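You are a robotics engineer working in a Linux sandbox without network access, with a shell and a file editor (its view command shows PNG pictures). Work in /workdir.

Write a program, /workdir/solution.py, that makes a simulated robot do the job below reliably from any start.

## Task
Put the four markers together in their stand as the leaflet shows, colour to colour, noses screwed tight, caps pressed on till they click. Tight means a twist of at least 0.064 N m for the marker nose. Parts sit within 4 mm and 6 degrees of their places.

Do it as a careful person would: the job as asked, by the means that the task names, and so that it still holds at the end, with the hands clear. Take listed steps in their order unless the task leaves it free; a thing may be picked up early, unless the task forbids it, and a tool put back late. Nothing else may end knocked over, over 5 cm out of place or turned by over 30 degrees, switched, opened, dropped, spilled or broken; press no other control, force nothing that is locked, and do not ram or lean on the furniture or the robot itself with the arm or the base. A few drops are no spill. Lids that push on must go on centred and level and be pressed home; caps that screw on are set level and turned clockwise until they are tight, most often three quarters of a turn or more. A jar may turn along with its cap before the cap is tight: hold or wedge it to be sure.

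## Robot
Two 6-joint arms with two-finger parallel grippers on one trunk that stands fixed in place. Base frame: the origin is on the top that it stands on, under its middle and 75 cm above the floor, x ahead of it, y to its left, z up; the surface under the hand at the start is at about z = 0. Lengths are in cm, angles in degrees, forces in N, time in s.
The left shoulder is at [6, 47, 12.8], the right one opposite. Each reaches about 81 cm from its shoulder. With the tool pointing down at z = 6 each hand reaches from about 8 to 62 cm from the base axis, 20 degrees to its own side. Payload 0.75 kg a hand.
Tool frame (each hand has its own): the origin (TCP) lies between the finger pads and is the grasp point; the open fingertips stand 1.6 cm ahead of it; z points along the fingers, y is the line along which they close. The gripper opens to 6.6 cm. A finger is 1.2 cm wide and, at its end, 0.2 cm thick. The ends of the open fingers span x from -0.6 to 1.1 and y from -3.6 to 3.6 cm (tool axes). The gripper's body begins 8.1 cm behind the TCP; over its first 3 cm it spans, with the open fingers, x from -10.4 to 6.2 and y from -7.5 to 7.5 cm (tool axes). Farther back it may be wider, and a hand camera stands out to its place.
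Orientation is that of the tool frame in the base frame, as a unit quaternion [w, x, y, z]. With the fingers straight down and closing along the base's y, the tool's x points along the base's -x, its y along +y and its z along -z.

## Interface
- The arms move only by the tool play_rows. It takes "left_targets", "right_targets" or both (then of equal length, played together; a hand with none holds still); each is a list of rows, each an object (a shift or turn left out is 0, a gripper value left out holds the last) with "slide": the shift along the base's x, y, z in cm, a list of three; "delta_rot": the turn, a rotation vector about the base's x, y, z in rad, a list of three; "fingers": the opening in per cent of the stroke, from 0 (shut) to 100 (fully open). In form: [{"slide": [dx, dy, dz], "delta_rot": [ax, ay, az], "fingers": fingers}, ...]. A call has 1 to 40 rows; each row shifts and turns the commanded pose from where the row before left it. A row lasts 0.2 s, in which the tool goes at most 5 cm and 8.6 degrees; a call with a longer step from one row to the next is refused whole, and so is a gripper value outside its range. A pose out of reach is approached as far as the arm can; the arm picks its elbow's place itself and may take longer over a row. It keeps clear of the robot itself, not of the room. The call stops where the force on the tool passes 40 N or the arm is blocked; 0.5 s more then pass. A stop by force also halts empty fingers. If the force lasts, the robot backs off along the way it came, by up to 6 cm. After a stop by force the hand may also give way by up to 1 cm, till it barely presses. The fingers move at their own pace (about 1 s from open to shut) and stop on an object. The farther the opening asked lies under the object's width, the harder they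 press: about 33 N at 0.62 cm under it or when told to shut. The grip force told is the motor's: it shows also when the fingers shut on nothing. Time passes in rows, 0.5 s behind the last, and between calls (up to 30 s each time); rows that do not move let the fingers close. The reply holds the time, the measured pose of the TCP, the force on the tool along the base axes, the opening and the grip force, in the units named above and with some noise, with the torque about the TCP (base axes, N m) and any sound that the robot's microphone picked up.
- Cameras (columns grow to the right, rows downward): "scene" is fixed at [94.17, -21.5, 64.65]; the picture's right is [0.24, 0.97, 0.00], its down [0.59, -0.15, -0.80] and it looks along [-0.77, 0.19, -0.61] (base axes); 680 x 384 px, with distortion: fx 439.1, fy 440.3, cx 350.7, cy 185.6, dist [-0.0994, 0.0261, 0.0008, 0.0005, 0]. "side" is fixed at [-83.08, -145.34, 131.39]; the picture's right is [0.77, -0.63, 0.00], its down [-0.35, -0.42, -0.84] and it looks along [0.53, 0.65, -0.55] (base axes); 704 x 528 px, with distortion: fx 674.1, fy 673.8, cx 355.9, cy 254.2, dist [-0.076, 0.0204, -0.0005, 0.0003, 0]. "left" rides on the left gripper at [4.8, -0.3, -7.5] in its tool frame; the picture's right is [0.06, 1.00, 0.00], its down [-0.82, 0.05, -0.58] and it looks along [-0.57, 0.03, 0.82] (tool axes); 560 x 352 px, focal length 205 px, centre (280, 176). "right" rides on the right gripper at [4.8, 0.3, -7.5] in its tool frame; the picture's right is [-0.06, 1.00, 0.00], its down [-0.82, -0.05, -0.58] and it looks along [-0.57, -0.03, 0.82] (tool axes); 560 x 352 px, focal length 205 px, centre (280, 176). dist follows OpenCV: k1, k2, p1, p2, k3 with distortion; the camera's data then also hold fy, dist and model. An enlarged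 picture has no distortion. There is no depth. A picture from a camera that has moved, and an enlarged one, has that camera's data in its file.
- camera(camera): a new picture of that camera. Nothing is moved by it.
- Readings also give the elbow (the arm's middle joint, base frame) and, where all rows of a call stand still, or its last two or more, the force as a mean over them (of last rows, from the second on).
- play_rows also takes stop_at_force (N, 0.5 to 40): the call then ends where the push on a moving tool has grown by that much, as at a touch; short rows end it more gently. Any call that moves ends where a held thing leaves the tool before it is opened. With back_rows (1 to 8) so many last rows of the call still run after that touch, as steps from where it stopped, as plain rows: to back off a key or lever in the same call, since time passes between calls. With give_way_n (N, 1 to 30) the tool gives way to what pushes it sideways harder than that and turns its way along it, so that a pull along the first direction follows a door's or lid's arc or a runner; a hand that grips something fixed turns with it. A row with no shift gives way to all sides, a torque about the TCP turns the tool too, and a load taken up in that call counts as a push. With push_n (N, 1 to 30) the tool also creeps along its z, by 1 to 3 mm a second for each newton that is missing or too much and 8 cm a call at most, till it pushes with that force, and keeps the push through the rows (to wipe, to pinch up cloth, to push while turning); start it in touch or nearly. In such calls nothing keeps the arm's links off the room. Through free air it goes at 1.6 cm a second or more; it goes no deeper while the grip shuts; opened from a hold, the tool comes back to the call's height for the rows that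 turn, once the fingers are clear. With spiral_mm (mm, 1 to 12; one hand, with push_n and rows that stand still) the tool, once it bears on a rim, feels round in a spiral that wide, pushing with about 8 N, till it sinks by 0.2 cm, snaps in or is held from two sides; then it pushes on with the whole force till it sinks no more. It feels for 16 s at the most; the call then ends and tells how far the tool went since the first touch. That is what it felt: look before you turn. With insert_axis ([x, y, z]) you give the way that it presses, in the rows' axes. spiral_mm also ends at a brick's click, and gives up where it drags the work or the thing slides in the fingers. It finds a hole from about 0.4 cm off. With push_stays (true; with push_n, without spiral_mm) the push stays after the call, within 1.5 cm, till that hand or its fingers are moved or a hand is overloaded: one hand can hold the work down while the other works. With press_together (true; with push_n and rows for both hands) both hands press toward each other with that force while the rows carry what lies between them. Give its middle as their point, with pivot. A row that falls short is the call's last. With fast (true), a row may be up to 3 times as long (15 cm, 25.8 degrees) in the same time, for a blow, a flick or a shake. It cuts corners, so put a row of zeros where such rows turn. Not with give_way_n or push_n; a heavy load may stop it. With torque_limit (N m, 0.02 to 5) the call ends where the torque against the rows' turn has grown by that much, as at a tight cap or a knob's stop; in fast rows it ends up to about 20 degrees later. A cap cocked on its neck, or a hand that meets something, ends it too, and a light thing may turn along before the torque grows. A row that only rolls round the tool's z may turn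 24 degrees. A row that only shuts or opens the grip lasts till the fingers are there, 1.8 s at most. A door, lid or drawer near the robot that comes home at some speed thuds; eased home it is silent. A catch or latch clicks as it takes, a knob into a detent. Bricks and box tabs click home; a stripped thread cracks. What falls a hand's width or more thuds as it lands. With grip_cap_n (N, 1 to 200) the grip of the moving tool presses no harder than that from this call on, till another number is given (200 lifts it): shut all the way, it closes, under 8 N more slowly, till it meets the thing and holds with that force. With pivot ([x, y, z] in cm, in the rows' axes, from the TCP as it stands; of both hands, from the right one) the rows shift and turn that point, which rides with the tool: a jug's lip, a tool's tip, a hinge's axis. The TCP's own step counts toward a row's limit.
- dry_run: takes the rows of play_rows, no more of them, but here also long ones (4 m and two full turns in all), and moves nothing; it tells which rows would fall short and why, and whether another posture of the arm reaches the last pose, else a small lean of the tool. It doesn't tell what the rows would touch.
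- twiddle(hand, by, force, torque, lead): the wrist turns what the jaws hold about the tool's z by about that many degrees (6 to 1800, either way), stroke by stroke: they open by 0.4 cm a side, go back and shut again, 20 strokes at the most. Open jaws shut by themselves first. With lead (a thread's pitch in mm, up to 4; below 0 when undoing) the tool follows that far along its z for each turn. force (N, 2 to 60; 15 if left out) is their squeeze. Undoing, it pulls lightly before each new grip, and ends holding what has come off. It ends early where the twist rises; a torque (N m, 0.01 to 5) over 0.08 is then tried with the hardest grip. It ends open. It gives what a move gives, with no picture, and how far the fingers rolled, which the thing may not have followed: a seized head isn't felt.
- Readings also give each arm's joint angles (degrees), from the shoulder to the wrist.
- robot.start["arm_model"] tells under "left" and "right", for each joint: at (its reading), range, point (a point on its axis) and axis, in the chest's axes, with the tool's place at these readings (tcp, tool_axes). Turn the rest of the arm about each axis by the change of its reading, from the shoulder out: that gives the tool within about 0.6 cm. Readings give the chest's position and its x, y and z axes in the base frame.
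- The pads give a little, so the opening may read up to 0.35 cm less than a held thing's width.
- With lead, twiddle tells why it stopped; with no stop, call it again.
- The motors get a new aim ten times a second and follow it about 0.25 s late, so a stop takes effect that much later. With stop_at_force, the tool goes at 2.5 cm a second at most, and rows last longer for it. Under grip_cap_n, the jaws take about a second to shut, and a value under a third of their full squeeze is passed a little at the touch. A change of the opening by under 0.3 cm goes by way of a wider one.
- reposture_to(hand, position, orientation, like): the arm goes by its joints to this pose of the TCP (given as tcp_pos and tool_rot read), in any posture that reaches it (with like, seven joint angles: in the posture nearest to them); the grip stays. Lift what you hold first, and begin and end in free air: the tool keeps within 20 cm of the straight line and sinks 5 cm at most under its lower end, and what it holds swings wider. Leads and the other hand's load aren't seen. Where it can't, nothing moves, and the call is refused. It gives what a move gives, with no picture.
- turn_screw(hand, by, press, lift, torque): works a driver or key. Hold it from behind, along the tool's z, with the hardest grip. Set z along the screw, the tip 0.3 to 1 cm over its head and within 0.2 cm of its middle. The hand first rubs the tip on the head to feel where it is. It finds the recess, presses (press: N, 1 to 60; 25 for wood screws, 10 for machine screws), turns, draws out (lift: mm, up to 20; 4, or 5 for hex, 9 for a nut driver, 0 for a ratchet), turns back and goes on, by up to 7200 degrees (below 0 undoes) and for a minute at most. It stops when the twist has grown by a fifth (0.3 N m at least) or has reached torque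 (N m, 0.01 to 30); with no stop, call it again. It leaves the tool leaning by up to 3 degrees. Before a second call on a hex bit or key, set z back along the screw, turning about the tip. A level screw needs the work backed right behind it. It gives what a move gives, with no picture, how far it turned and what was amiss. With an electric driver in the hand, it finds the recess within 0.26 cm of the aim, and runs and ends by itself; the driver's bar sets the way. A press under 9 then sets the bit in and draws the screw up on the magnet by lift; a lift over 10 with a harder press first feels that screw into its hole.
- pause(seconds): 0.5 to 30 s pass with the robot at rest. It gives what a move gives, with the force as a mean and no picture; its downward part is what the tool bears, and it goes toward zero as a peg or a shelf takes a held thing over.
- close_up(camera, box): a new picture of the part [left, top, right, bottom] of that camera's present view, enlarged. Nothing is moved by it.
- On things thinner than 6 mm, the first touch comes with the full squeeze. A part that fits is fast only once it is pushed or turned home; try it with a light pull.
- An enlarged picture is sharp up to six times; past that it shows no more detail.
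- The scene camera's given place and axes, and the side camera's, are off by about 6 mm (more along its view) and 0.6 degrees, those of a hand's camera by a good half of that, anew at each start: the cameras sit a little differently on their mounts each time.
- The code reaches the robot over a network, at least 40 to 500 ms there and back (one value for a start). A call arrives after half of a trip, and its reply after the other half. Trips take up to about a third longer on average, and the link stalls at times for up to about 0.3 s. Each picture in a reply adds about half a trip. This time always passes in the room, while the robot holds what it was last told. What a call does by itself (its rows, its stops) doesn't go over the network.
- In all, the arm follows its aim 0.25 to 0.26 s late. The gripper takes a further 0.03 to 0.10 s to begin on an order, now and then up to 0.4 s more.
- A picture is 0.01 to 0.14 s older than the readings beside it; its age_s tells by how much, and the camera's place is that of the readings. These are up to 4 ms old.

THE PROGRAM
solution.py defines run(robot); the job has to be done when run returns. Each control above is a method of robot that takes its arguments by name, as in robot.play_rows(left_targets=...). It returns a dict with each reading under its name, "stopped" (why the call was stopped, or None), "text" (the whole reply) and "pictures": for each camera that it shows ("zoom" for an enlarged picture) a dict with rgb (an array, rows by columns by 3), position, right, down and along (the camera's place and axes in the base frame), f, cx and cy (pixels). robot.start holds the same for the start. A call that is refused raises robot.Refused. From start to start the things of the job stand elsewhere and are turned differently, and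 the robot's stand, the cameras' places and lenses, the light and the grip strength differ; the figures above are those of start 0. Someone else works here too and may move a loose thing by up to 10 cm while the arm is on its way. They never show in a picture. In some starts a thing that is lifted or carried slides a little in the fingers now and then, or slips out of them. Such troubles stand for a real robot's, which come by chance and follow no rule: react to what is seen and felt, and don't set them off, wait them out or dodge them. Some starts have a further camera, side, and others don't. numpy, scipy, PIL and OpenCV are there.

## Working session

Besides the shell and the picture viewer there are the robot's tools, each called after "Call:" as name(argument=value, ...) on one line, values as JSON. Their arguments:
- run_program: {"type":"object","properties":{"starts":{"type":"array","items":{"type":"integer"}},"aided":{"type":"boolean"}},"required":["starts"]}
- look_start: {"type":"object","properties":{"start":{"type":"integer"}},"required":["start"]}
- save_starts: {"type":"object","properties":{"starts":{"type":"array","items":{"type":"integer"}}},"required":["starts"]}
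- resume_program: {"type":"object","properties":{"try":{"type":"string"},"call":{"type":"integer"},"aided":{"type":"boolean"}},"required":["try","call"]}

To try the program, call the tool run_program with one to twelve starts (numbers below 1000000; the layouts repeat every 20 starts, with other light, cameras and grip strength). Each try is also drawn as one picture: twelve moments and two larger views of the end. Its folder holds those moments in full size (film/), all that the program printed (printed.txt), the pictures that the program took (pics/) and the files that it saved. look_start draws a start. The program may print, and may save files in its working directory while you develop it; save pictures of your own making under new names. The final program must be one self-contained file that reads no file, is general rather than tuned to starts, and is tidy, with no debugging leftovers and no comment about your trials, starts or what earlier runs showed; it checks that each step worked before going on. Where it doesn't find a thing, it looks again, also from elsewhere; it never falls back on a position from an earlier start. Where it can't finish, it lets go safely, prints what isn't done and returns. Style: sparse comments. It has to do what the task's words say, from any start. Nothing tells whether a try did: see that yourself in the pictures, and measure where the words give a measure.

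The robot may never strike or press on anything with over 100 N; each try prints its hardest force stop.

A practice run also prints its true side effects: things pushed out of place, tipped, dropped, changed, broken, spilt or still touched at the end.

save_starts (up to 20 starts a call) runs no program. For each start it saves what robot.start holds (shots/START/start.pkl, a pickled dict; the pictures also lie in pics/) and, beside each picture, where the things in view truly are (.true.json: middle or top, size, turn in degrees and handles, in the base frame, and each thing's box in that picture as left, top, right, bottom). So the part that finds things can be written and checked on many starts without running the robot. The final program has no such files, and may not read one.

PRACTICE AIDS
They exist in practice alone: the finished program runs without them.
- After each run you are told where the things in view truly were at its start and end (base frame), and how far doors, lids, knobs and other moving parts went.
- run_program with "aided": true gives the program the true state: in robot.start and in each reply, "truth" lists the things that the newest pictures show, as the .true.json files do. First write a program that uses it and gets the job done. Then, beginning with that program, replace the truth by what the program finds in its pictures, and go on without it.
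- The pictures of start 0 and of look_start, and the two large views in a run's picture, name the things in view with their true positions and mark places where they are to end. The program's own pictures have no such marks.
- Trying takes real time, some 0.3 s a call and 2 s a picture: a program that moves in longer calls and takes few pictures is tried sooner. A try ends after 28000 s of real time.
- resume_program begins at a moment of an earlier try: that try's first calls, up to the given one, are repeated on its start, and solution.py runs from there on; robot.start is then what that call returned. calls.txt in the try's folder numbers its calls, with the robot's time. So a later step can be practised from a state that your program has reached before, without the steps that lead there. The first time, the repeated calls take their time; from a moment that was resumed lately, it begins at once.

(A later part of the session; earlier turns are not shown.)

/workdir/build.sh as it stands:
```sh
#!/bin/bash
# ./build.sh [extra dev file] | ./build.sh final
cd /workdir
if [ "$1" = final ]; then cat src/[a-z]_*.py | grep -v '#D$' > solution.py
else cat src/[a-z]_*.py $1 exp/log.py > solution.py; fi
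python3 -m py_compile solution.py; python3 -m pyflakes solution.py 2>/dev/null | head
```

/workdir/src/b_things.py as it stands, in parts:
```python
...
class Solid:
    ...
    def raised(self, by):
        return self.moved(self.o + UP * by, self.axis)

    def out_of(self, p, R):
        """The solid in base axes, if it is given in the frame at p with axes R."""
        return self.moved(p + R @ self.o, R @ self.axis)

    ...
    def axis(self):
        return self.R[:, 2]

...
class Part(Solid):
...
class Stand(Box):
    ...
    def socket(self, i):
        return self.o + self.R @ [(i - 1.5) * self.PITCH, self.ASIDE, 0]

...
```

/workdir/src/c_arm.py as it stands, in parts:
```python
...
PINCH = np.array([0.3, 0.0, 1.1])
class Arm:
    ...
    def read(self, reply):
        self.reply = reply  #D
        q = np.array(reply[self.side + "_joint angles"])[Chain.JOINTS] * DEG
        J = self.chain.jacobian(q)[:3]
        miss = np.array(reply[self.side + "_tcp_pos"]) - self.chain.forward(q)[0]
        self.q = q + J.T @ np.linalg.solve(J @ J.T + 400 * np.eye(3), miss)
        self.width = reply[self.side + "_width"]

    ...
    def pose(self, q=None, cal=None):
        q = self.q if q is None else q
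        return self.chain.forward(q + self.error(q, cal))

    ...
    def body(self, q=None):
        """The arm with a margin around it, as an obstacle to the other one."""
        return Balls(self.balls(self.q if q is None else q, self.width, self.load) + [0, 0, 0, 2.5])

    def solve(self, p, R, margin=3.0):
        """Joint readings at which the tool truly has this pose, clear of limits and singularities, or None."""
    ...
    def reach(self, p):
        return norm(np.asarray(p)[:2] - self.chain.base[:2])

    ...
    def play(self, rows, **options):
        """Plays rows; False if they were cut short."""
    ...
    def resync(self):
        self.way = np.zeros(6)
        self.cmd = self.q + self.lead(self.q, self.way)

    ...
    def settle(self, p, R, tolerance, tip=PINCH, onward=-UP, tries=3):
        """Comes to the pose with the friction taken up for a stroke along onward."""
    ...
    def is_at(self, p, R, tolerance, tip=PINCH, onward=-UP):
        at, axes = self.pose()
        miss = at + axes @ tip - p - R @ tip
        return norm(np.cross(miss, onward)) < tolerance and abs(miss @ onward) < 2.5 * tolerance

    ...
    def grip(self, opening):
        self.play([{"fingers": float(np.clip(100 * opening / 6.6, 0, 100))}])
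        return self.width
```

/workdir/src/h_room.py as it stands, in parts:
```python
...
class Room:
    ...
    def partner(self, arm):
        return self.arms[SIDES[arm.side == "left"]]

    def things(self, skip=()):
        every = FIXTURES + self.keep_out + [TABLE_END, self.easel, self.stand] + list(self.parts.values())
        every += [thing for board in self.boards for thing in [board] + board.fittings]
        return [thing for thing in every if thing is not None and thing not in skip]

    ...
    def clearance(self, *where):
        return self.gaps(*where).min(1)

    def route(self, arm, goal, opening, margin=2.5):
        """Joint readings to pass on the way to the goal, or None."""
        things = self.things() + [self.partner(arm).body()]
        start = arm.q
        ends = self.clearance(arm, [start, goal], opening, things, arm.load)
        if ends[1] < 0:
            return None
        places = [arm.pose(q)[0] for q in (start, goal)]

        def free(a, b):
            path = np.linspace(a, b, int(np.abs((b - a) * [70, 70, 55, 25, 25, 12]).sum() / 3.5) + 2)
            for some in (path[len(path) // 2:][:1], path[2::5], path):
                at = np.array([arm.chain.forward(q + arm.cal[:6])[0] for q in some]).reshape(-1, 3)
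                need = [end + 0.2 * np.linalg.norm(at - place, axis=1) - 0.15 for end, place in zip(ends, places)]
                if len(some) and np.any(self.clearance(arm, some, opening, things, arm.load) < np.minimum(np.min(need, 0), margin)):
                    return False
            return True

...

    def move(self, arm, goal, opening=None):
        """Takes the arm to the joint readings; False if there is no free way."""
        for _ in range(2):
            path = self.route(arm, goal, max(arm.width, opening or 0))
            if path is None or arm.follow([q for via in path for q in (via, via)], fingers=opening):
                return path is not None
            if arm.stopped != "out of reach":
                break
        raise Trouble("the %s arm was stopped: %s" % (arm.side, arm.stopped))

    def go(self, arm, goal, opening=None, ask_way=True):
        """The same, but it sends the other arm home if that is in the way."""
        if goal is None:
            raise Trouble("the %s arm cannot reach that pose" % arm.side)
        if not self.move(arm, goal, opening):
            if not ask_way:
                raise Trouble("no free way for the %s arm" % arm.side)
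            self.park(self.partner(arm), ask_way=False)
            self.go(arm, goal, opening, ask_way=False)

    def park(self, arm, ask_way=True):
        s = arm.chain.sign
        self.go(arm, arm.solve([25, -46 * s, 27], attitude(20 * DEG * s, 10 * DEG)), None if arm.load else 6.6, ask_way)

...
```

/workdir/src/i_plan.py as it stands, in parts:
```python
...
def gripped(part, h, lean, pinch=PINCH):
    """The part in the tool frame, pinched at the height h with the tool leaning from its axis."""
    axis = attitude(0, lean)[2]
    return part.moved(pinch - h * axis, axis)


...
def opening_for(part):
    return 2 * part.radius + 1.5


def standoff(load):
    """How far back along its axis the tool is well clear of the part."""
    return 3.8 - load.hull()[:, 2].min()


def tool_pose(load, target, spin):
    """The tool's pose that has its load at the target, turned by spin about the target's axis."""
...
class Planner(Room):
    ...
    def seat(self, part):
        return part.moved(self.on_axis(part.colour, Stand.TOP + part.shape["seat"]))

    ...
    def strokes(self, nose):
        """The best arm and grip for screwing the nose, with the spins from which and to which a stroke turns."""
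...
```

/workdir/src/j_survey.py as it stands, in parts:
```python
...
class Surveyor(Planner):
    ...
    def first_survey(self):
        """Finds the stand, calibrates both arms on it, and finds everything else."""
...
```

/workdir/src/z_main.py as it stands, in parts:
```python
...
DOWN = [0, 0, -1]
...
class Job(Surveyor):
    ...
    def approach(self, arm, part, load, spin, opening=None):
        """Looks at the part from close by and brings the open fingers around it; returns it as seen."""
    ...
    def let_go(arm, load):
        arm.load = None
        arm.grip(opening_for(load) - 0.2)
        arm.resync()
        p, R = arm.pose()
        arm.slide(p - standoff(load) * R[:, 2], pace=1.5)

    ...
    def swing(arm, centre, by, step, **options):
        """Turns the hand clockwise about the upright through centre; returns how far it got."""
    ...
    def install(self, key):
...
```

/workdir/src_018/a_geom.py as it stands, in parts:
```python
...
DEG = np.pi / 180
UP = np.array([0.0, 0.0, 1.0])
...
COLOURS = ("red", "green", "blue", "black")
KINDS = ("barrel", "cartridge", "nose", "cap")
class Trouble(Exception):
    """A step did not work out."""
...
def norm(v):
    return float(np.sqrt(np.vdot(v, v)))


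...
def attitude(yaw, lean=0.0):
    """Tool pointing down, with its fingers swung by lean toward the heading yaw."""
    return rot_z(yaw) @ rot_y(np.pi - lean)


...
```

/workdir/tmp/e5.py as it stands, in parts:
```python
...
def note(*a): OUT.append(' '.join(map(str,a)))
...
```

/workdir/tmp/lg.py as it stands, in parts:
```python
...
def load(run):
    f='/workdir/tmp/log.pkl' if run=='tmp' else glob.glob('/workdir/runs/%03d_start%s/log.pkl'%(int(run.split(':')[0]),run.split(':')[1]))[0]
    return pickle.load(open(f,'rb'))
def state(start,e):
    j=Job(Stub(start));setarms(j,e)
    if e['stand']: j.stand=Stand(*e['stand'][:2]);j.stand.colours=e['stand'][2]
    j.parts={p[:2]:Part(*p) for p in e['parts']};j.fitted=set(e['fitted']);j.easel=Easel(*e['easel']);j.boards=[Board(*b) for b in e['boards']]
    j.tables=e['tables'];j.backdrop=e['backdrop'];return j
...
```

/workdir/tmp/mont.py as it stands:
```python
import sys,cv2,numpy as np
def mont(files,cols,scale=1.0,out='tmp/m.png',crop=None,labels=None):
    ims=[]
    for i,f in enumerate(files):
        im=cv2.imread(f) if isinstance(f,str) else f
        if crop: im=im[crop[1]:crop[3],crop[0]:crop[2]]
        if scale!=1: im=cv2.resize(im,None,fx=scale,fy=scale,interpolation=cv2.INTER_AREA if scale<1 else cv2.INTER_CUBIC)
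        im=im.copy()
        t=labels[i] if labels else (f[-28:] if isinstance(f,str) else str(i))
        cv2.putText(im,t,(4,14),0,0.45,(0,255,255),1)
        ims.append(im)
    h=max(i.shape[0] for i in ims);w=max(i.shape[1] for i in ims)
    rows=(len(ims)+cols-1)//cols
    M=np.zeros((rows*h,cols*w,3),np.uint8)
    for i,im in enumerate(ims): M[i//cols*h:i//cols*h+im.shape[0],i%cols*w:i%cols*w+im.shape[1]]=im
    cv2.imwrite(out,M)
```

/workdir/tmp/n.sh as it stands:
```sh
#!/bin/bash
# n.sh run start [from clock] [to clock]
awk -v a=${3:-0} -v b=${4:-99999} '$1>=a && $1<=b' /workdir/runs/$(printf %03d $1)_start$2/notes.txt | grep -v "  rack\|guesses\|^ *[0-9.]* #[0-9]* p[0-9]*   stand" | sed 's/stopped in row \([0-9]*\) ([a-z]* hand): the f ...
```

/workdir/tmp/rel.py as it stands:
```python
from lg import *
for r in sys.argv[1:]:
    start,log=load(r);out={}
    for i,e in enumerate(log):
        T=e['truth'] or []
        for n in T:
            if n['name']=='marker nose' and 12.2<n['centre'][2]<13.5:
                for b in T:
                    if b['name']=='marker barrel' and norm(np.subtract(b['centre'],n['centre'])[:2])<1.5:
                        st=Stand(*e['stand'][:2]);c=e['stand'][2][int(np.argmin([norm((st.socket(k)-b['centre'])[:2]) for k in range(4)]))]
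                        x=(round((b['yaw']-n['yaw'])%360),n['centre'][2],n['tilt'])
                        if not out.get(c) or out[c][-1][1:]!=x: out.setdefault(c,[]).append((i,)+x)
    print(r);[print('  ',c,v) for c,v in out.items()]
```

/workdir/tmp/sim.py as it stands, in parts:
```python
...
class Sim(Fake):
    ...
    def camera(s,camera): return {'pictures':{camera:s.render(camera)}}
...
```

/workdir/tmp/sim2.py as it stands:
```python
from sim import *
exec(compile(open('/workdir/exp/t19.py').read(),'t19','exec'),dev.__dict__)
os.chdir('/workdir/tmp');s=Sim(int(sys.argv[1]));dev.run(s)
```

```bash
cd /workdir && tmp/n.sh 19 220 100; echo; tmp/n.sh 19 223 100
```

```text
 107.7 #48 p20 at grip [-0.04 -0.01 -0.08]
 110.4 #50 p20 insert blue barrel [27.88 -0.54 3.7 ] spin 45
 125.1 #55 p22 align [0.82 1. ] agree 0.98 slid [0.02 0.02 0.03] tilt [0.1 0.22] miss [0.1 0.09 3.11] tool [0.07 0.01 0.08]
 128.3 #58 p24 align [0.78 0.99] agree 0.98 slid [ 0. -0. 0.03] tilt [0.25 0.06] miss [-0.02 0.02 1.46] tool [ 0.07 -0. 0.08]
 132.9 #61 p24 over [-0.58 -0.3 -3.85]
 136.3 #64 p24 over [ 0.28 0.07 -2.14]
 138.5 #65 p24 enter [0.48 0.02 5.44] None [0.9, -1.0, 2.2]
 140.7 #66 p24 sink short 0.02 None False [0.9, 0.4, 4.4]
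 143.6 #69 p25 inspect blue barrel [-0.04 0.02 -0.01] [-0.3 0.28] merit 0.84 agree 0.94
 143.6 #69 p25 pick blue cartridge [24.9 22.1 6.1] left lean 15 spin 300
 149.8 #71 p26 sight blue cartridge [-0.05 -0.19 0. ] [-0. -0.01 1. ] share 0.84 agree 1.00
 153.9 #73 p26 at grip [-0.01 0.1 -0.08]
 156.7 #75 p26 insert blue cartridge [28.01 -0.56 10.25] spin 300
 175.6 #81 p28 align [0.98 1. 0.81] agree 0.94 slid [-0.02 -0.05 -0.14] tilt [-0.15 0.65] miss [ 0.23 -0.3 3.29] tool [ 0.03 -0.2 0.1 ]
 179.4 #84 p30 align [0.98 1. 0.83] agree 0.95 slid [0.02 0. 0.02] tilt [ 0.02 -0.21] miss [0.01 0.1 1.48] tool [ 0.02 -0.18 0.1 ]
 185.4 #88 p30 over [-0.3 0.1 -3.04]
 187.6 #89 p30 enter [-0.08 -0.3 6.59] None [2.8, -6.5, 1.6]
 192.3 #90 p30 sink short -0.05 None False [-0.3, -0.8, 1.1]
 195.1 #93 p31 inspect blue cartridge [-0.06 0.04 -0. ] [-0.26 0.26] merit 0.94 agree 0.00
 195.1 #93 p31 pick blue nose [46.13 -9.15 3. ] right lean 0 spin 180
 211.2 #96 p32 sight blue nose [0.09 0.06 0. ] [ 0.01 -0. 1. ] share 0.75 agree 1.00
 219.7 #100 p32 at grip [-0.15 0.13 0.01]
 222.5 #102 p32 insert blue nose [28. -0.56 10.25] spin 300
 239.8 #108 p34 align [0.84 0.96 0.86 0.89] agree 0.99 slid [-0.05 0.01 -0.07] tilt [-0.09 1.63] miss [-0.05 -0.42 4.98] tool [ 0.02 -0.13 -0.11]
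 243.9 #111 p36 align [0.85 0.97 0.83 0.93] agree 0.97 slid [ 0. -0. 0.03] tilt [ 0.15 -0.5 ] miss [ 0.05 -0.08 1.5 ] tool [-0. -0.07 -0.13]
 248.8 #114 p36 over [-0.05 0.25 -2.99]
 251.0 #115 p36 enter [0.24 0.05 2.62] STOP7 [-0.4, -1.6, 0.2]
 252.4 #118 p38 align [0.81 0.99 0.89 0. ] agree 0.97 slid [-0.05 -0.01 0.01] tilt [-0.1 0.98] miss [ 0.02 -0. -0.25] tool [ 0.02 -0.03 -0.09]
 258.1 #121 p39 inspect blue nose [-0.07 -0. 0.54] [0.02 0.06] merit 0.80 agree 0.97
 258.1 #121 p39 screw blue nose left lean 0 84.71310740191953 -215.28689259808047
 268.6 #124 p40 sight blue nose [-0.02 -0.02 0. ] share 0.87
 276.8 #128 p40 at grip [0.2 0.04 0.48]
 290.3 #134 p40 stroke 8 299 of 300 False w 2.45 [ 0.08 -0.12 -0.46] 
 306.8 #141 p40 stroke 8 299 of 300 False w 2.38 [ 0.06 -0.03 -0.48] 
 323.5 #148 p40 stroke 8 299 of 300 False w 2.45 [ 0.02 -0.06 -0.33] 
 340.4 #155 p40 stroke 8 299 of 300 False w 2.48 [ 0.02 -0.02 -0.38] 
 355.1 #162 p40 stroke 8 119 of 120 False w 2.49 [ 0.11 -0.12 -0.06] 
 368.0 #169 p40 stroke 16 27 of 80 True w 2.41 [ 0.15 -0.24 -0.26] stopped in row 7 (left hand): the torque grew by the amount 
 379.3 #176 p40 stroke 16 22 of 80 True w 2.43 [ 0.14 -0.41 0.03] stopped in row 6 (left hand): the torque grew by the amount 
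 386.4 #181 p41 inspect blue nose [ 0.01 -0. -0.07] [-0.19 0.03] merit 0.83 agree 0.97
 386.4 #182 p42 REL after screw 108.0 barrel 173.0 z 12.40
 386.4 #182 p42 pair 1.5868984323383057 right 84 150.0 165.0
 399.1 #185 p43 sight blue barrel [-0.03 -0.09 0.03] share 0.20
 404.7 #188 p43 at grip [ 0.17 -0.01 0.01]
 411.6 #191 p44 sight blue nose [ 0.02 0.13 -0. ] share 0.26
 418.2 #194 p44 at grip [-0.19 -0.05 0.28]
 418.2 #195 p45 REL held 108.0 barrel 177.0 z 12.60
 424.9 #201 p46 REL sign -1 limit 0.030 gone -0.7 stop True tq [-0.24, -0.04, 0.04] 107.0 barrel 178.0 z 12.70
 431.8 #207 p47 REL sign -1 limit 0.045 gone -0.9 stop True tq [-0.2, -0.08, 0.11] 106.0 barrel 178.0 z 12.70
 438.5 #213 p48 REL sign -1 limit 0.060 gone -1.1 stop True tq [-0.23, -0.04, 0.1] 105.0 barrel 178.0 z 12.70
 445.0 #219 p49 REL sign -1 limit 0.075 gone -1.2 stop True tq [-0.2, -0.06, 0.13] 103.0 barrel 178.0 z 12.70
 458.6 #225 p50 REL sign -1 limit 0.090 gone -39.4 stop False tq [-0.25, 0.06, -0.05] 65.0 barrel 179.0 z 12.70
 472.3 #231 p51 REL sign 1 limit 0.020 gone 24.0 stop True tq [-0.26, -0.04, -0.02] 91.0 barrel 179.0 z 12.60
 479.0 #237 p52 REL sign 1 limit 0.020 gone 0.9 stop True tq [-0.25, -0.05, -0.02] 92.0 barrel 179.0 z 12.70
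 485.5 #243 p53 REL sign 1 limit 0.030 gone 1.0 stop True tq [-0.24, -0.08, -0.04] 93.0 barrel 179.0 z 12.70
 493.6 #249 p54 REL sign 1 limit 0.045 gone 4.8 stop True tq [-0.26, -0.08, 0.0] 98.0 barrel 179.0 z 12.70
 500.1 #255 p55 REL sign 1 limit 0.064 gone 1.4 stop True tq [-0.3, -0.07, -0.06] 99.0 barrel 179.0 z 12.70
 510.9 #261 p56 REL sign 1 limit 0.080 gone 10.1 stop True tq [-0.28, -0.11, -0.02] 109.0 barrel 179.0 z 12.70
 517.6 #267 p57 REL sign 1 limit 0.100 gone 1.2 stop True tq [-0.27, -0.09, -0.1] 111.0 barrel 179.0 z 12.70
 524.8 #273 p58 REL sign 1 limit 0.120 gone 2.4 stop True tq [-0.32, -0.12, -0.06] 113.0 barrel 179.0 z 12.70
 531.4 #279 p59 REL sign -1 limit 0.064 gone -0.7 stop True tq [-0.25, -0.04, 0.04] 113.0 barrel 180.0 z 12.70
 545.7 #285 p60 REL sign -1 limit 0.080 gone -39.9 stop False tq [0.11, 0.08, 0.01] 71.0 barrel -180.0 z 12.70
 557.2 #291 p61 REL sign 1 limit 0.030 gone 19.2 stop True tq [-0.34, -0.09, -0.01] 91.0 barrel -180.0 z 12.70
 564.0 #297 p62 REL sign 1 limit 0.030 gone 1.5 stop True tq [-0.31, -0.11, -0.07] 92.0 barrel -180.0 z 12.70
 573.1 #303 p63 REL sign 1 limit 0.064 gone 7.6 stop True tq [-0.25, -0.09, -0.07] 100.0 barrel -180.0 z 12.70
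 581.9 #309 p64 REL sign 1 limit 0.100 gone 6.3 stop True tq [-0.39, -0.09, -0.01] 106.0 barrel -180.0 z 12.70
 590.9 #315 p65 REL sign 1 limit 0.150 gone 9.8 stop True tq [-0.37, -0.14, 0.04] 116.0 barrel -179.0 z 12.80
 597.9 #321 p66 REL sign 1 limit 0.200 gone 1.9 stop True tq [-0.31, -0.11, -0.02] 116.0 barrel -179.0 z 12.80

 117.5 #54 p22 align [0.81 0.98] agree 0.94 slid [ 0.05 0.02 -0.15] tilt [-0.38 -0.8 ] miss [0.09 0.02 2.99] tool [-0.11 0.36 -0.09]
 120.1 #57 p24 align [0.8 0.97] agree 0.94 slid [-0. 0. 0.03] tilt [ 0.04 -0.1 ] miss [0.03 0.09 1.49] tool [-0.1 0.4 -0.07]
 125.3 #62 p24 over [-0.17 -0.61 -1.38]
 128.3 #65 p24 over [ 0.68 -0.71 -2.77]
 132.1 #69 p24 over [ 0.28 0.05 -2.59]
 134.1 #70 p24 enter [-0.15 0.63 4.71] None [1.6, -6.0, 0.6]
 137.2 #72 p24 sink short 0.08 None False [1.0, -3.2, 6.9]
 139.6 #75 p25 inspect black barrel [ 0.03 -0.02 0.05] [-0.04 -0.13] merit 0.87 agree 0.84
 139.6 #75 p25 pick black cartridge [35.4 26.9 6.1] left lean 15 spin 315
 146.0 #77 p26 sight black cartridge [-0.02 0.11 0.01] [ 0.01 -0.01 1. ] share 0.93 agree 1.00
 151.0 #80 p26 at grip [0. 0.03 0. ]
 153.4 #82 p26 insert black cartridge [31.22 0.33 10.25] spin 285
 166.2 #87 p28 align [0.97 0.99 0.85] agree 0.90 slid [-0.01 -0.01 -0.11] tilt [ 0.23 -0.18] miss [0.38 0.87 2.71] tool [ 0.2 -0.03 -0.01]
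 169.0 #90 p30 align [0.96 0.99 0.84] agree 0.93 slid [0.02 0. 0.06] tilt [ 0.02 -0.58] miss [-0.04 -0.09 1.41] tool [ 0.19 -0.05 -0.03]
 173.4 #94 p30 over [-0.34 0.19 -1.4 ]
 175.2 #95 p30 enter [ 0.27 -0.91 7.54] None [3.4, -8.0, 1.9]
 179.8 #96 p30 sink short 0.00 None False [-0.5, -0.8, 1.1]
 182.2 #99 p31 inspect black cartridge [-0.03 0.02 0. ] [-0.14 0.16] merit 0.94 agree 0.00
 182.2 #99 p31 pick black nose [ 34.4 -34.52 3. ] right lean 15 spin 135
 191.5 #101 p32 sight black nose [-0.19 0.07 -0.01] [ 0. -0.01 1. ] share 0.79 agree 0.98
 195.7 #103 p32 at grip [ 0.04 -0.09 -0.02]
 198.1 #105 p32 insert black nose [31.47 -0.41 10.25] spin 75
 211.5 #111 p34 align [0.78 1. 0.85 0.89] agree 0.99 slid [-0.09 -0.02 0.03] tilt [-0.24 0.2 ] miss [0.53 0.08 5.72] tool [ 0.12 -0.01 0.08]
 216.7 #115 p36 align [0.76 1. 0.85 0.87] agree 0.98 slid [ 0.01 0. -0.02] tilt [-0.05 0.75] miss [0.02 0.09 1.54] tool [0.14 0. 0.04]
 221.4 #119 p36 over [ 0.24 0.19 -1.18]
 223.1 #120 p36 enter [-0.04 -0.01 1.6 ] STOP6 [0.2, 0.4, 2.4]
 224.3 #123 p38 align [0.79 0.99 0.89 0. ] agree 0.98 slid [-0.02 0.01 0.01] tilt [-0.14 -0.22] miss [-0.02 0.02 -0.23] tool [ 0.12 -0.03 -0. ]
 228.2 #126 p39 inspect black nose [-0.02 0.02 0.66] [-0.02 0.22] merit 0.79 agree 0.99
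 228.2 #126 p39 screw black nose right lean 0 211.4386234496004 -88.56137655039959
 241.4 #128 p39 TROUBLE no free way for the right arm
```

```bash
cd /workdir/tmp && python3 rel.py 19:220 | cut -c1-200; cat > e6.py <<'EOF'
from lg import *
import dev; dev.note=lambda *a:print(*a)
start,log=load('19:223');e=log[39];j=state(start,e);key=('nose','black')
j.parts[key]=j.seat(Part(*key)).raised(.66);j.fitted.add(key);nose=j.parts[key]
arm,ld,first,last=j.strokes(nose);print(arm.side,first/DEG,last/DEG)
p,R=tool_pose(ld,nose,(first+last)/2);g=arm.solve(p-standoff(ld)*R[:,2],R,margin=1.)
o=j.partner(arm);s=o.chain.sign;o.q=o.solve([25,-46*s,27],attitude(20*DEG*s,10*DEG))
print(arm.q/DEG,g/DEG,arm.pose()[0],arm.pose(g)[0],arm.width)
for t in j.things()+[o.body()]:
    c=j.clearance(arm,[arm.q,g],4.06,[t])
    if c.min()<4: print(t,c)
t=time.time();print(j.route(arm,g,4.06),time.time()-t)
print(j.clearance(arm,np.linspace(arm.q,g,15),4.06,j.things()))
for by in (5,10,17):
    for q in (arm.q,g):
        p,R=arm.pose(q);print(by,arm.solve(p+UP*by,R),arm.solve(*arm.pose(q-np.array([0,by/arm.reach(p),0,0,0,0])),margin=0))
EOF
timeout 100 python3 e6.py
```

```text
19:220
   blue [(37, 116, 13.0, 0), (41, 108, 12.4, 0), (44, 108, 12.5, 3), (45, 108, 12.6, 3), (46, 107, 12.7, 2), (47, 106, 12.7, 2), (48, 105, 12.7, 2), (49, 103, 12.7, 2), (50, 65, 12.7, 1), (51, 91, 12.
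right 211.48606581991368 -88.51393418008632
[ 59.31  22.89  67.71   2.2   78.21 -17.4 ] [ 61.37  43.32  28.86  -2.35 109.74  -1.02] [30.59 -2.35 18.36] [31.36 -0.32 19.88] 3.91
black nose [2.44 2.86]
None 4.54437780380249
[2.44 2.36 2.33 2.33 2.36 2.38 2.41 2.47 2.53 2.59 2.66 2.72 2.77 2.82 2.86]
5 [ 1.04  0.41  1.    0.04  1.54 -0.29] [ 1.04  0.3   1.18  0.04  1.37 -0.3 ]
5 None [ 1.07  0.66  0.5  -0.04  1.92 -0.02]
10 [ 1.04  0.47  0.72  0.04  1.75 -0.27] [ 1.04  0.2   1.18  0.04  1.37 -0.3 ]
10 None [ 1.07  0.57  0.5  -0.04  1.92 -0.02]
17 None [ 1.04  0.07  1.18  0.04  1.37 -0.3 ]
17 None [ 1.07  0.44  0.5  -0.04  1.92 -0.02]
```

```bash
cd /workdir/tmp && python3 rel.py 18:200 18:202 18:205 18:207 | cut -c1-150; ls ../runs | grep 016; grep -i "rel\|yaw" ../runs/016*/printed.txt | head -30 | cut -c1-200
```

```text
18:200
   green [(96, 47, 13.0, 0), (98, 39, 12.4, 0)]
   blue [(104, 357, 13.0, 8), (106, 264, 12.4, 0), (142, 265, 12.4, 0)]
   red [(114, 167, 13.0, 0), (116, 157, 12.4, 0), (148, 158, 12.4, 0)]
   black [(126, 353, 13.0, 0), (128, 344, 12.4, 0)]
18:202
   black [(73, 225, 13.0, 0), (75, 218, 12.4, 0), (272, 219, 12.4, 0)]
   red [(81, 198, 13.0, 0), (83, 190, 12.4, 0), (278, 191, 12.4, 0), (280, 190, 12.4, 0)]
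   blue [(89, 357, 13.0, 8)]
   green [(160, 72, 13.0, 0), (162, 72, 12.4, 0), (286, 71, 12.4, 0)]
18:205
   black [(75, 235, 13.0, 0), (77, 231, 12.4, 0)]
   red [(83, 313, 13.0, 0), (85, 308, 12.4, 0), (293, 307, 12.4, 0), (295, 308, 12.4, 0)]
   blue [(91, 243, 13.0, 15), (175, 242, 13.0, 15), (177, 239, 12.9, 22), (295, 240, 12.9, 22)]
   green [(175, 256, 13.0, 0), (177, 251, 12.4, 0)]
18:207
   green [(210, 232, 13.0, 0), (212, 240, 12.4, 0)]
   blue [(218, 54, 13.0, 0), (220, 48, 12.4, 0)]
   red [(226, 149, 13.0, 0), (228, 145, 12.4, 0), (256, 146, 12.4, 0)]
   black [(234, 357, 13.0, 0), (236, 350, 12.4, 0)]
016_start0
016_start20
016_start40
016_start60
../runs/016_start0/printed.txt:pick barrel [-0.14  0.17  0.01] ([np.float64(0.7941176470588235)], [204])
../runs/016_start0/printed.txt:  align [0.88 0.99] rel [ 0.14 -0.07  7.06] [ -0.57   1.   -57.28] toolerr [-0.02 -0.14 -0.03] [ 0.06 -0.37  0.04] miss [-0.05  0.09  1.38] [ 0.62  0.39 57.29] None
../runs/016_start0/printed.txt:  align [0.92 1.   0.84] rel [-0.3  -0.07  9.28] [  1.38   0.53 -57.28] toolerr [-0.14 -0.13  0.02] [ 0.05 -0.12 -0.16] miss [ 0.27 -0.39  1.45] [-1.35  1.85 57.25] [-0.
../runs/016_start0/printed.txt:  align [0.65 0.99 0.78] rel [-0.05  0.03  2.17] [  1.61  -0.66 -57.27] toolerr [ 0.   -0.12 -0.04] [-0.02  0.07 -0.07] miss [ 0.06 -0.32  2.49] [-1.32  0.72 57.28] [-0.
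../runs/016_start0/printed.txt:barrel [28.7, 6.2, 5.5] y-121 t0 nose [28.7, 6.3, 13.3] y129 t1 rel 110
../runs/016_start0/printed.txt:    barrel [28.8, 6.1, 5.5] y-124 t2 nose [28.9, 6.0, 12.8] y-175 t2 rel 51
../runs/016_start0/printed.txt:    barrel [28.7, 6.1, 5.5] y-126 t1 nose [28.9, 6.0, 12.7] y-114 t2 rel 348
../runs/016_start0/printed.txt:    barrel [28.8, 6.1, 5.5] y-120 t2 nose [29.0, 6.0, 12.5] y4 t2 rel 236
../runs/016_start0/printed.txt:    barrel [28.8, 6.1, 5.4] y165 t1 nose [28.8, 6.1, 12.4] y65 t1 rel 100
../runs/016_start0/printed.txt:    barrel [28.7, 6.0, 5.5] y101 t4 nose [28.7, 5.6, 12.4] y-15 t3 rel 116
../runs/016_start0/printed.txt:    barrel [28.8, 6.0, 5.5] y14 t3 nose [28.8, 5.7, 12.4] y-102 t3 rel 116
../runs/016_start0/printed.txt:    barrel [28.7, 6.1, 5.5] y-22 t3 nose [28.7, 5.8, 12.4] y-139 t3 rel 117
../runs/016_start0/printed.txt:    barrel [28.9, 6.0, 5.5] y-48 t5 nose [29.3, 5.5, 12.4] y-163 t5 rel 115
../runs/016_start0/printed.txt:    barrel [28.8, 6.0, 5.5] y-102 t2 nose [28.7, 5.8, 12.4] y142 t2 rel 116
../runs/016_start20/printed.txt:pick barrel [-0.18  0.19  0.  ] ([np.float64(0.46568627450980393)], [204])
../runs/016_start20/printed.txt:  align [0.74 0.93] rel [-0.09 -0.02  6.99] [  0.34  -0.28 -57.29] toolerr [ 0.03 -0.09 -0.02] [ 0.07 -0.07  0.08] miss [-0.06 -0.14  1.3 ] [-0.61  0.27 57.29] None
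../runs/016_start20/printed.txt:  align [0.91 0.94 0.79] rel [ 0.28 -0.04  9.38] [  0.64   0.08 -57.29] toolerr [-0.05 -0.12  0.03] [-0.09  0.01 -0.17] miss [-0.29 -0.13  1.46] [-0.36  0.68 57.29] [-0
../runs/016_start20/printed.txt:  align [0.62 0.92 0.73] rel [-0.19  0.03  2.05] [  2.52  -0.41 -57.24] toolerr [ 0.01 -0.08  0.01] [-0.01 -0.07 -0.  ] miss [ 0.12 -0.2   2.56] [-1.74  1.1  57.26] [-0
../runs/016_start20/printed.txt:barrel [28.7, 6.2, 5.5] y-137 t0 nose [28.8, 6.2, 13.1] y117 t1 rel 106
../runs/016_start20/printed.txt:    barrel [28.7, 6.1, 5.4] y-140 t1 nose [28.7, 6.0, 12.8] y-177 t1 rel 37
../runs/016_start20/printed.txt:    barrel [28.7, 6.1, 5.5] y-142 t2 nose [28.8, 5.9, 12.7] y-115 t2 rel 333
../runs/016_start20/printed.txt:    barrel [28.8, 6.0, 5.4] y-145 t1 nose [28.8, 5.9, 12.5] y-58 t1 rel 273
../runs/016_start20/printed.txt:    barrel [28.8, 6.1, 5.5] y95 t2 nose [28.9, 5.9, 12.4] y4 t2 rel 91
../runs/016_start20/printed.txt:    barrel [28.7, 6.0, 5.5] y48 t2 nose [28.8, 5.8, 12.4] y-44 t2 rel 92
../runs/016_start20/printed.txt:    barrel [28.8, 6.0, 5.5] y-14 t3 nose [29.0, 5.7, 12.4] y-121 t3 rel 107
../runs/016_start20/printed.txt:    barrel [28.8, 6.0, 5.5] y-3 t3 nose [28.9, 5.7, 12.4] y-110 t3 rel 107
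../runs/016_start20/printed.txt:    barrel [28.8, 6.0, 5.5] y32 t3 nose [29.0, 5.6, 12.4] y-75 t3 rel 107
../runs/016_start20/printed.txt:    barrel [28.8, 6.0, 5.5] y69 t3 nose [29.1, 5.7, 12.4] y-36 t3 rel 105
../runs/016_start20/printed.txt:    barrel [28.8, 6.0, 5.5] y13 t2 nose [28.8, 5.8, 12.4] y-92 t2 rel 105
../runs/016_start20/printed.txt:    barrel [28.8, 6.0, 5.5] y-16 t3 nose [29.0, 5.7, 12.4] y-123 t3 rel 107
```

```bash
cd /workdir && python3 - <<'EOF'
def sub(f, a, b):
    s=open(f).read(); assert s.count(a)==1,(f,a,s.count(a)); open(f,'w').write(s.replace(a,b))
def between(f,a,b,new):
    s=open(f).read(); i=s.index(a); j=s.index(b,i); open(f,'w').write(s[:i]+new+s[j:])
H='src/h_room.py'
sub(H,'need = [end + 0.2 * np.linalg.norm(at - place, axis=1) - 0.15 for end, place in zip(ends, places)]',
 'need = [min(end - 0.2, 0.7 * end) + 0.2 * np.maximum(np.linalg.norm(at - place, axis=1) - 1, 0)\n                        for end, place in zip(ends, places)]')
sub(H,'def route(self, arm, goal, opening, margin=2.5):','def route(self, arm, goal, opening, margin):')
sub(H,'def move(self, arm, goal, opening=None):','def move(self, arm, goal, opening=None, margin=2.5):')
sub(H,'max(arm.width, opening or 0))','max(arm.width, opening or 0), margin)')
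sub(H,'''        if not self.move(arm, goal, opening):
            if not ask_way:
                raise Trouble("no free way for the %s arm" % arm.side)
            self.park(self.partner(arm), ask_way=False)
            self.go(arm, goal, opening, ask_way=False)
''','''        if self.move(arm, goal, opening):
            return
        if ask_way:
            self.park(self.partner(arm), ask_way=False)
            self.go(arm, goal, opening, ask_way=False)
        elif not self.move(arm, goal, opening, margin=1.2):
            raise Trouble("no free way for the %s arm" % arm.side)
''')
EOF
cat > exp/t20.py <<'EOF'


def _twist_test(self):
    self.first_survey()
    far = lambda c: min(a.reach(self.socket(c)) for a in self.arms.values())
    colour = max(COLOURS, key=far) if max(map(far, COLOURS)) > 58 else min(COLOURS, key=far)
    for kind in KINDS[:3]:
        self.install((kind, colour))
    nose = self.parts['nose', colour]
    def rel(tag):
        T = self.robot.camera(camera='scene').get('truth') or []
        near = lambda n: [t for t in T if t['name'] == n and norm(np.subtract(t['centre'], nose.o)[:2]) < 2]
        b, n = near('marker barrel'), near('marker nose')
        st = [t['centre'][:2] for t in T if t['name'] == 'marker stand']
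        note('REL', tag, b and n and '| %.0f  barrel %.0f t%d z %.1f' % ((b[0]['yaw'] - n[0]['yaw']) % 360, b[0]['yaw'], b[0]['tilt'], n[0]['centre'][2]), st)
    rel('after screw')
    arm, collar, first, last = self.strokes(nose)
    lean = np.arctan2(-collar.axis[0], -collar.axis[2])
    upper = gripped(nose, 3.7, lean, PINCH - [0.15, 0, 0])
    mid = (first + last) / 2
    at = self.approach(arm, nose, collar, mid)
    state = dict(spin=mid)
    def stroke(load, sign, push, limit, wait):
        span = sign * min(first - last, (70 if sign > 0 else 60) * DEG)
        start = mid + span / 2
        self.swing(arm, at.o, state['spin'] - start, 23)
        if not arm.is_at(*tool_pose(load, at, start), 0.12):
            arm.settle(*tool_pose(load, at, start), 0.1, tries=2)
        w = arm.grip(0)
        g = arm.reply[arm.side + '_gripper_force']
        force = dict(push_n=push, insert_axis=DOWN)
        arm.play([{} for _ in range(wait)], **force)
        f0, z0 = arm.reply[arm.side + '_force'], load.out_of(*arm.pose()).o - at.o
        arm.resync()
        gone = self.swing(arm, at.o, span, 4, **force, **(dict(torque_limit=limit) if limit else {}))
        stop, f1, z1, w1 = arm.stopped, arm.reply[arm.side + '_force'], load.out_of(*arm.pose()).o - at.o, arm.width
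        arm.grip(opening_for(nose)); arm.resync()
        state['spin'] = start - gone
        rel('%s %+d p%d L%s w%.2f/%.2f g%.0f gone %.0f %s %s %s %s %s' % ('C' if load is collar else 'U', sign, push, limit, w, w1, g, gone / DEG, (stop or '-')[28:44], f0, z0.round(1), f1, z1.round(1)))
    for load, push, limit, wait in ((upper, 22, .15, 3), (collar, 16, .2, 3), (upper, 16, .2, 3), (upper, 22, .2, 8), (upper, 28, .2, 8), (upper, 22, .13, 3), (upper, 28, .13, 3), (upper, 28, .16, 3)):
        for _ in range(2): stroke(load, 1, push, limit, wait)
        stroke(upper, -1, 26, None, 5)
    self.let_go(arm, collar)
Job.work = _twist_test
EOF
./build.sh exp/t20.py; cd tmp; sed -i 's/t19/t20/g' sim2.py; timeout 100 python3 e6.py | sed -n 4p; timeout 250 python3 sim2.py 104 | tail -3; grep "REL\|TROUBLE\|Error\|screw" notes.txt | head -5
```

```text
KeyError: 'left_gripper_force'

clock 332 cpu 53 real 48 pics 44
 152.6 #114 p39 screw green nose left lean 24 0.3576923503370985 -99.6423076496629
 321.6 #207 p42 REL after screw [] []
KeyError: 'left_gripper_force'Traceback (most recent call last):
  File "/workdir/tmp/e6.py", line 12, in <module>
    t=time.time();print(j.route(arm,g,4.06),time.time()-t)
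                        ~~~~~~~^^^^^^^^^^^^
TypeError: Room.route() missing 1 required positional argument: 'margin'
```

```bash
cd /workdir/tmp; sed -i 's/j.route(arm,g,4.06)/j.route(arm,g,4.06,2.5)/' e6.py; timeout 100 python3 e6.py | sed -n 4p
```

```text
[array([ 1.07,  0.76,  0.5 , -0.04,  1.92, -0.02])] 0.04093480110168457
```

Call:
run_program(starts=[223,224,230], aided=true)

```text
start 223: the program ran to its end; ended at 645 s after 388 calls; force stops 0; side effects: none; picture: runs/020_start223/film.png
truly, at the start (base frame, cm): marker stand middle [24.0, 5.8, 1.9], turned 144.0 degrees; marker barrel middle [41.9, 34.0, 5.6], turned -90.0 degrees; ink cartridge middle [36.1, 27.0, 6.1], turned -90.0 degrees; marker barrel middle [30.3, 34.0, 5.6], turned -90.0 degrees; ink cartridge middle [47.7, 27.0, 6.1], turned -90.0 degrees; marker barrel middle [47.7, 34.0, 5.6], turned -90.0 degrees; ink cartridge middle [30.3, 27.0, 6.1], turned -90.0 degrees; marker barrel middle [36.1, 34.0, 5.6], turned -90.0 degrees; ink cartridge middle [41.9, 27.0, 6.1], turned -90.0 degrees; marker nose middle [34.6, -34.8, 3.0], turned -121.0 degrees; nib cap middle [42.7, 1.7, 2.0], turned -142.0 degrees; marker nose middle [45.1, -6.7, 3.0], turned 167.0 degrees; nib cap middle [25.0, -6.0, 1.1], turned -98.0 degrees; marker nose middle [21.7, -19.7, 3.0], turned -130.0 degrees; nib cap middle [48.2, -0.6, 2.0], turned 63.0 degrees; marker nose middle [58.5, -21.2, 3.0], turned -82.0 degrees
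truly, at the end (base frame, cm): marker stand middle [24.0, 5.7, 1.9], turned 144.0 degrees; marker barrel middle [41.9, 34.0, 5.6], turned -90.0 degrees; ink cartridge middle [36.1, 27.0, 6.1], turned -90.0 degrees; marker barrel middle [30.3, 34.0, 5.6], turned -90.0 degrees; ink cartridge middle [47.7, 27.0, 6.1], turned -90.0 degrees; marker barrel middle [47.7, 34.0, 5.6], turned -90.0 degrees; ink cartridge middle [30.3, 27.0, 6.1], turned -90.0 degrees; marker barrel middle [15.5, 11.0, 5.5], turned 58.0 degrees; ink cartridge middle [15.6, 10.9, 6.4], turned 81.0 degrees; marker nose middle [34.6, -34.8, 3.0], turned -121.0 degrees; nib cap middle [42.7, 1.7, 2.0], turned -142.0 degrees; marker nose middle [45.1, -6.7, 3.0], turned 167.0 degrees; nib cap middle [25.0, -6.0, 1.1], turned -98.0 degrees; marker nose middle [21.7, -19.7, 3.0], turned -130.0 degrees; nib cap middle [48.2, -0.6, 2.0], turned 63.0 degrees; marker nose middle [15.5, 11.0, 12.4], turned -169.0 degrees
not done: red barrel, blue barrel, black barrel, red cartridge, blue cartridge, black cartridge, red nose, blue nose, black nose, red cap, green cap, blue cap, black cap
clock 645 cpu 46 real 822 pics 68

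start 224: the program ran to its end; ended at 566 s after 272 calls; force stops 1, the hardest at 40 N; side effects: none; picture: runs/020_start224/film.png
truly, at the start (base frame, cm): marker stand middle [35.4, 0.3, 1.9], turned 0.0 degrees; marker barrel middle [41.0, 34.1, 5.6], turned -89.0 degrees; ink cartridge middle [35.3, 27.0, 6.1], turned -89.0 degrees; marker barrel middle [29.4, 34.0, 5.6], turned -89.0 degrees; ink cartridge middle [46.9, 27.1, 6.1], turned -89.0 degrees; marker barrel middle [46.8, 34.1, 5.6], turned -89.0 degrees; ink cartridge middle [29.5, 27.0, 6.1], turned -89.0 degrees; marker barrel middle [35.2, 34.0, 5.6], turned -89.0 degrees; ink cartridge middle [41.1, 27.1, 6.1], turned -89.0 degrees; marker nose middle [38.5, -33.7, 3.0], turned 175.0 degrees; nib cap middle [38.7, -8.2, 2.0], turned -170.0 degrees; marker nose middle [46.1, 13.2, 3.0], turned 52.0 degrees; nib cap middle [31.8, -21.8, 2.8], turned -104.0 degrees; marker nose middle [18.0, -19.0, 1.1], turned 46.0 degrees; nib cap middle [46.5, -32.7, 2.0], turned -171.0 degrees; marker nose middle [29.5, -8.2, 3.0], turned 165.0 degrees
truly, at the end (base frame, cm): marker stand middle [35.4, 0.2, 1.9], turned 0.0 degrees; marker barrel middle [41.0, 34.1, 5.6], turned -89.0 degrees; ink cartridge middle [35.3, 27.0, 6.1], turned -89.0 degrees; marker barrel middle [29.4, 34.0, 5.6], turned -89.0 degrees; ink cartridge middle [46.9, 27.1, 6.1], turned -89.0 degrees; marker barrel middle [46.8, 34.1, 5.6], turned -89.0 degrees; ink cartridge middle [29.5, 27.0, 6.1], turned -89.0 degrees; marker barrel middle [45.3, 0.7, 5.5], turned 76.0 degrees; ink cartridge middle [45.3, 0.7, 6.4], turned -17.0 degrees; marker nose middle [38.5, -33.7, 3.0], turned 175.0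 degrees; nib cap middle [38.7, -8.2, 2.0], turned -170.0 degrees; marker nose middle [46.1, 13.2, 3.0], turned 52.0 degrees; nib cap middle [31.8, -21.8, 2.8], turned -104.0 degrees; marker nose middle [18.0, -19.0, 1.1], turned 46.0 degrees; nib cap middle [46.5, -32.7, 2.0], turned -171.0 degrees; marker nose middle [45.3, 0.7, 12.4], turned 107.0 degrees
stopped: the left arm was stopped: stopped in row 5 (left hand): the force on the tool passed its limit at 40 N (the readings are from after the stop); the commanded pose is now the measured one
not done: red barrel, blue barrel, black barrel, red cartridge, blue cartridge, black cartridge, red nose, blue nose, black nose, red cap, green cap, blue cap, black cap
clock 566 cpu 44 real 693 pics 49

start 230: the program ran to its end; ended at 723 s after 403 calls; force stops 1, the hardest at 40 N; side effects: none; picture: runs/020_start230/film.png
truly, at the start (base frame, cm): marker stand middle [33.7, -10.5, 1.9], turned 1.0 degrees; marker barrel middle [41.9, 24.0, 5.6], turned -90.0 degrees; ink cartridge middle [36.1, 17.0, 6.1], turned -90.0 degrees; marker barrel middle [30.3, 24.0, 5.6], turned -90.0 degrees; ink cartridge middle [47.7, 17.0, 6.1], turned -90.0 degrees; marker barrel middle [47.7, 24.0, 5.6], turned -90.0 degrees; ink cartridge middle [30.3, 17.0, 6.1], turned -90.0 degrees; marker barrel middle [36.1, 24.0, 5.6], turned -90.0 degrees; ink cartridge middle [41.9, 17.0, 6.1], turned -90.0 degrees; marker nose middle [49.3, 8.4, 3.0], turned 29.0 degrees; nib cap middle [56.9, -28.2, 2.0], turned -177.0 degrees; marker nose middle [45.1, -18.2, 3.0], turned -4.0 degrees; nib cap middle [25.4, -18.3, 2.0], turned 41.0 degrees; marker nose middle [43.2, 8.7, 3.0], turned 142.0 degrees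; nib cap middle [42.8, -39.9, 2.0], turned -55.0 degrees; marker nose middle [48.9, 0.3, 3.0], turned 95.0 degrees
truly, at the end (base frame, cm): marker stand middle [31.0, -12.9, 1.9], turned -11.0 degrees; marker barrel middle [-16.8, -6.7, -27.4], turned -158.0 degrees; ink cartridge middle [-17.2, -5.9, -27.5], turned 22.0 degrees; marker barrel middle [30.3, 24.0, 5.6], turned -90.0 degrees; ink cartridge middle [47.7, 17.0, 6.1], turned -90.0 degrees; marker barrel middle [47.7, 24.0, 5.6], turned -90.0 degrees; ink cartridge middle [30.3, 17.0, 6.1], turned -90.0 degrees; marker barrel middle [36.1, 24.0, 5.6], turned -90.0 degrees; ink cartridge middle [41.9, 17.0, 6.1], turned -90.0 degrees; marker nose middle [-19.4, -0.3, -27.4], turned 23.0 degrees; nib cap middle [56.9, -28.2, 2.0], turned -177.0 degrees; marker nose middle [44.3, -20.5, 3.0], turned 20.0 degrees; nib cap middle [25.4, -18.3, 2.0], turned 41.0 degrees; marker nose middle [43.2, 8.7, 3.0], turned 142.0 degrees; nib cap middle [42.8, -39.9, 2.0], turned -55.0 degrees; marker nose middle [48.9, 0.3, 3.0], turned 95.0 degrees
not done: red barrel, green barrel, blue barrel, red cartridge, green cartridge, blue cartridge, red nose, green nose, blue nose, red cap, green cap, blue cap, black cap
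clock 723 cpu 44 real 837 pics 68
```

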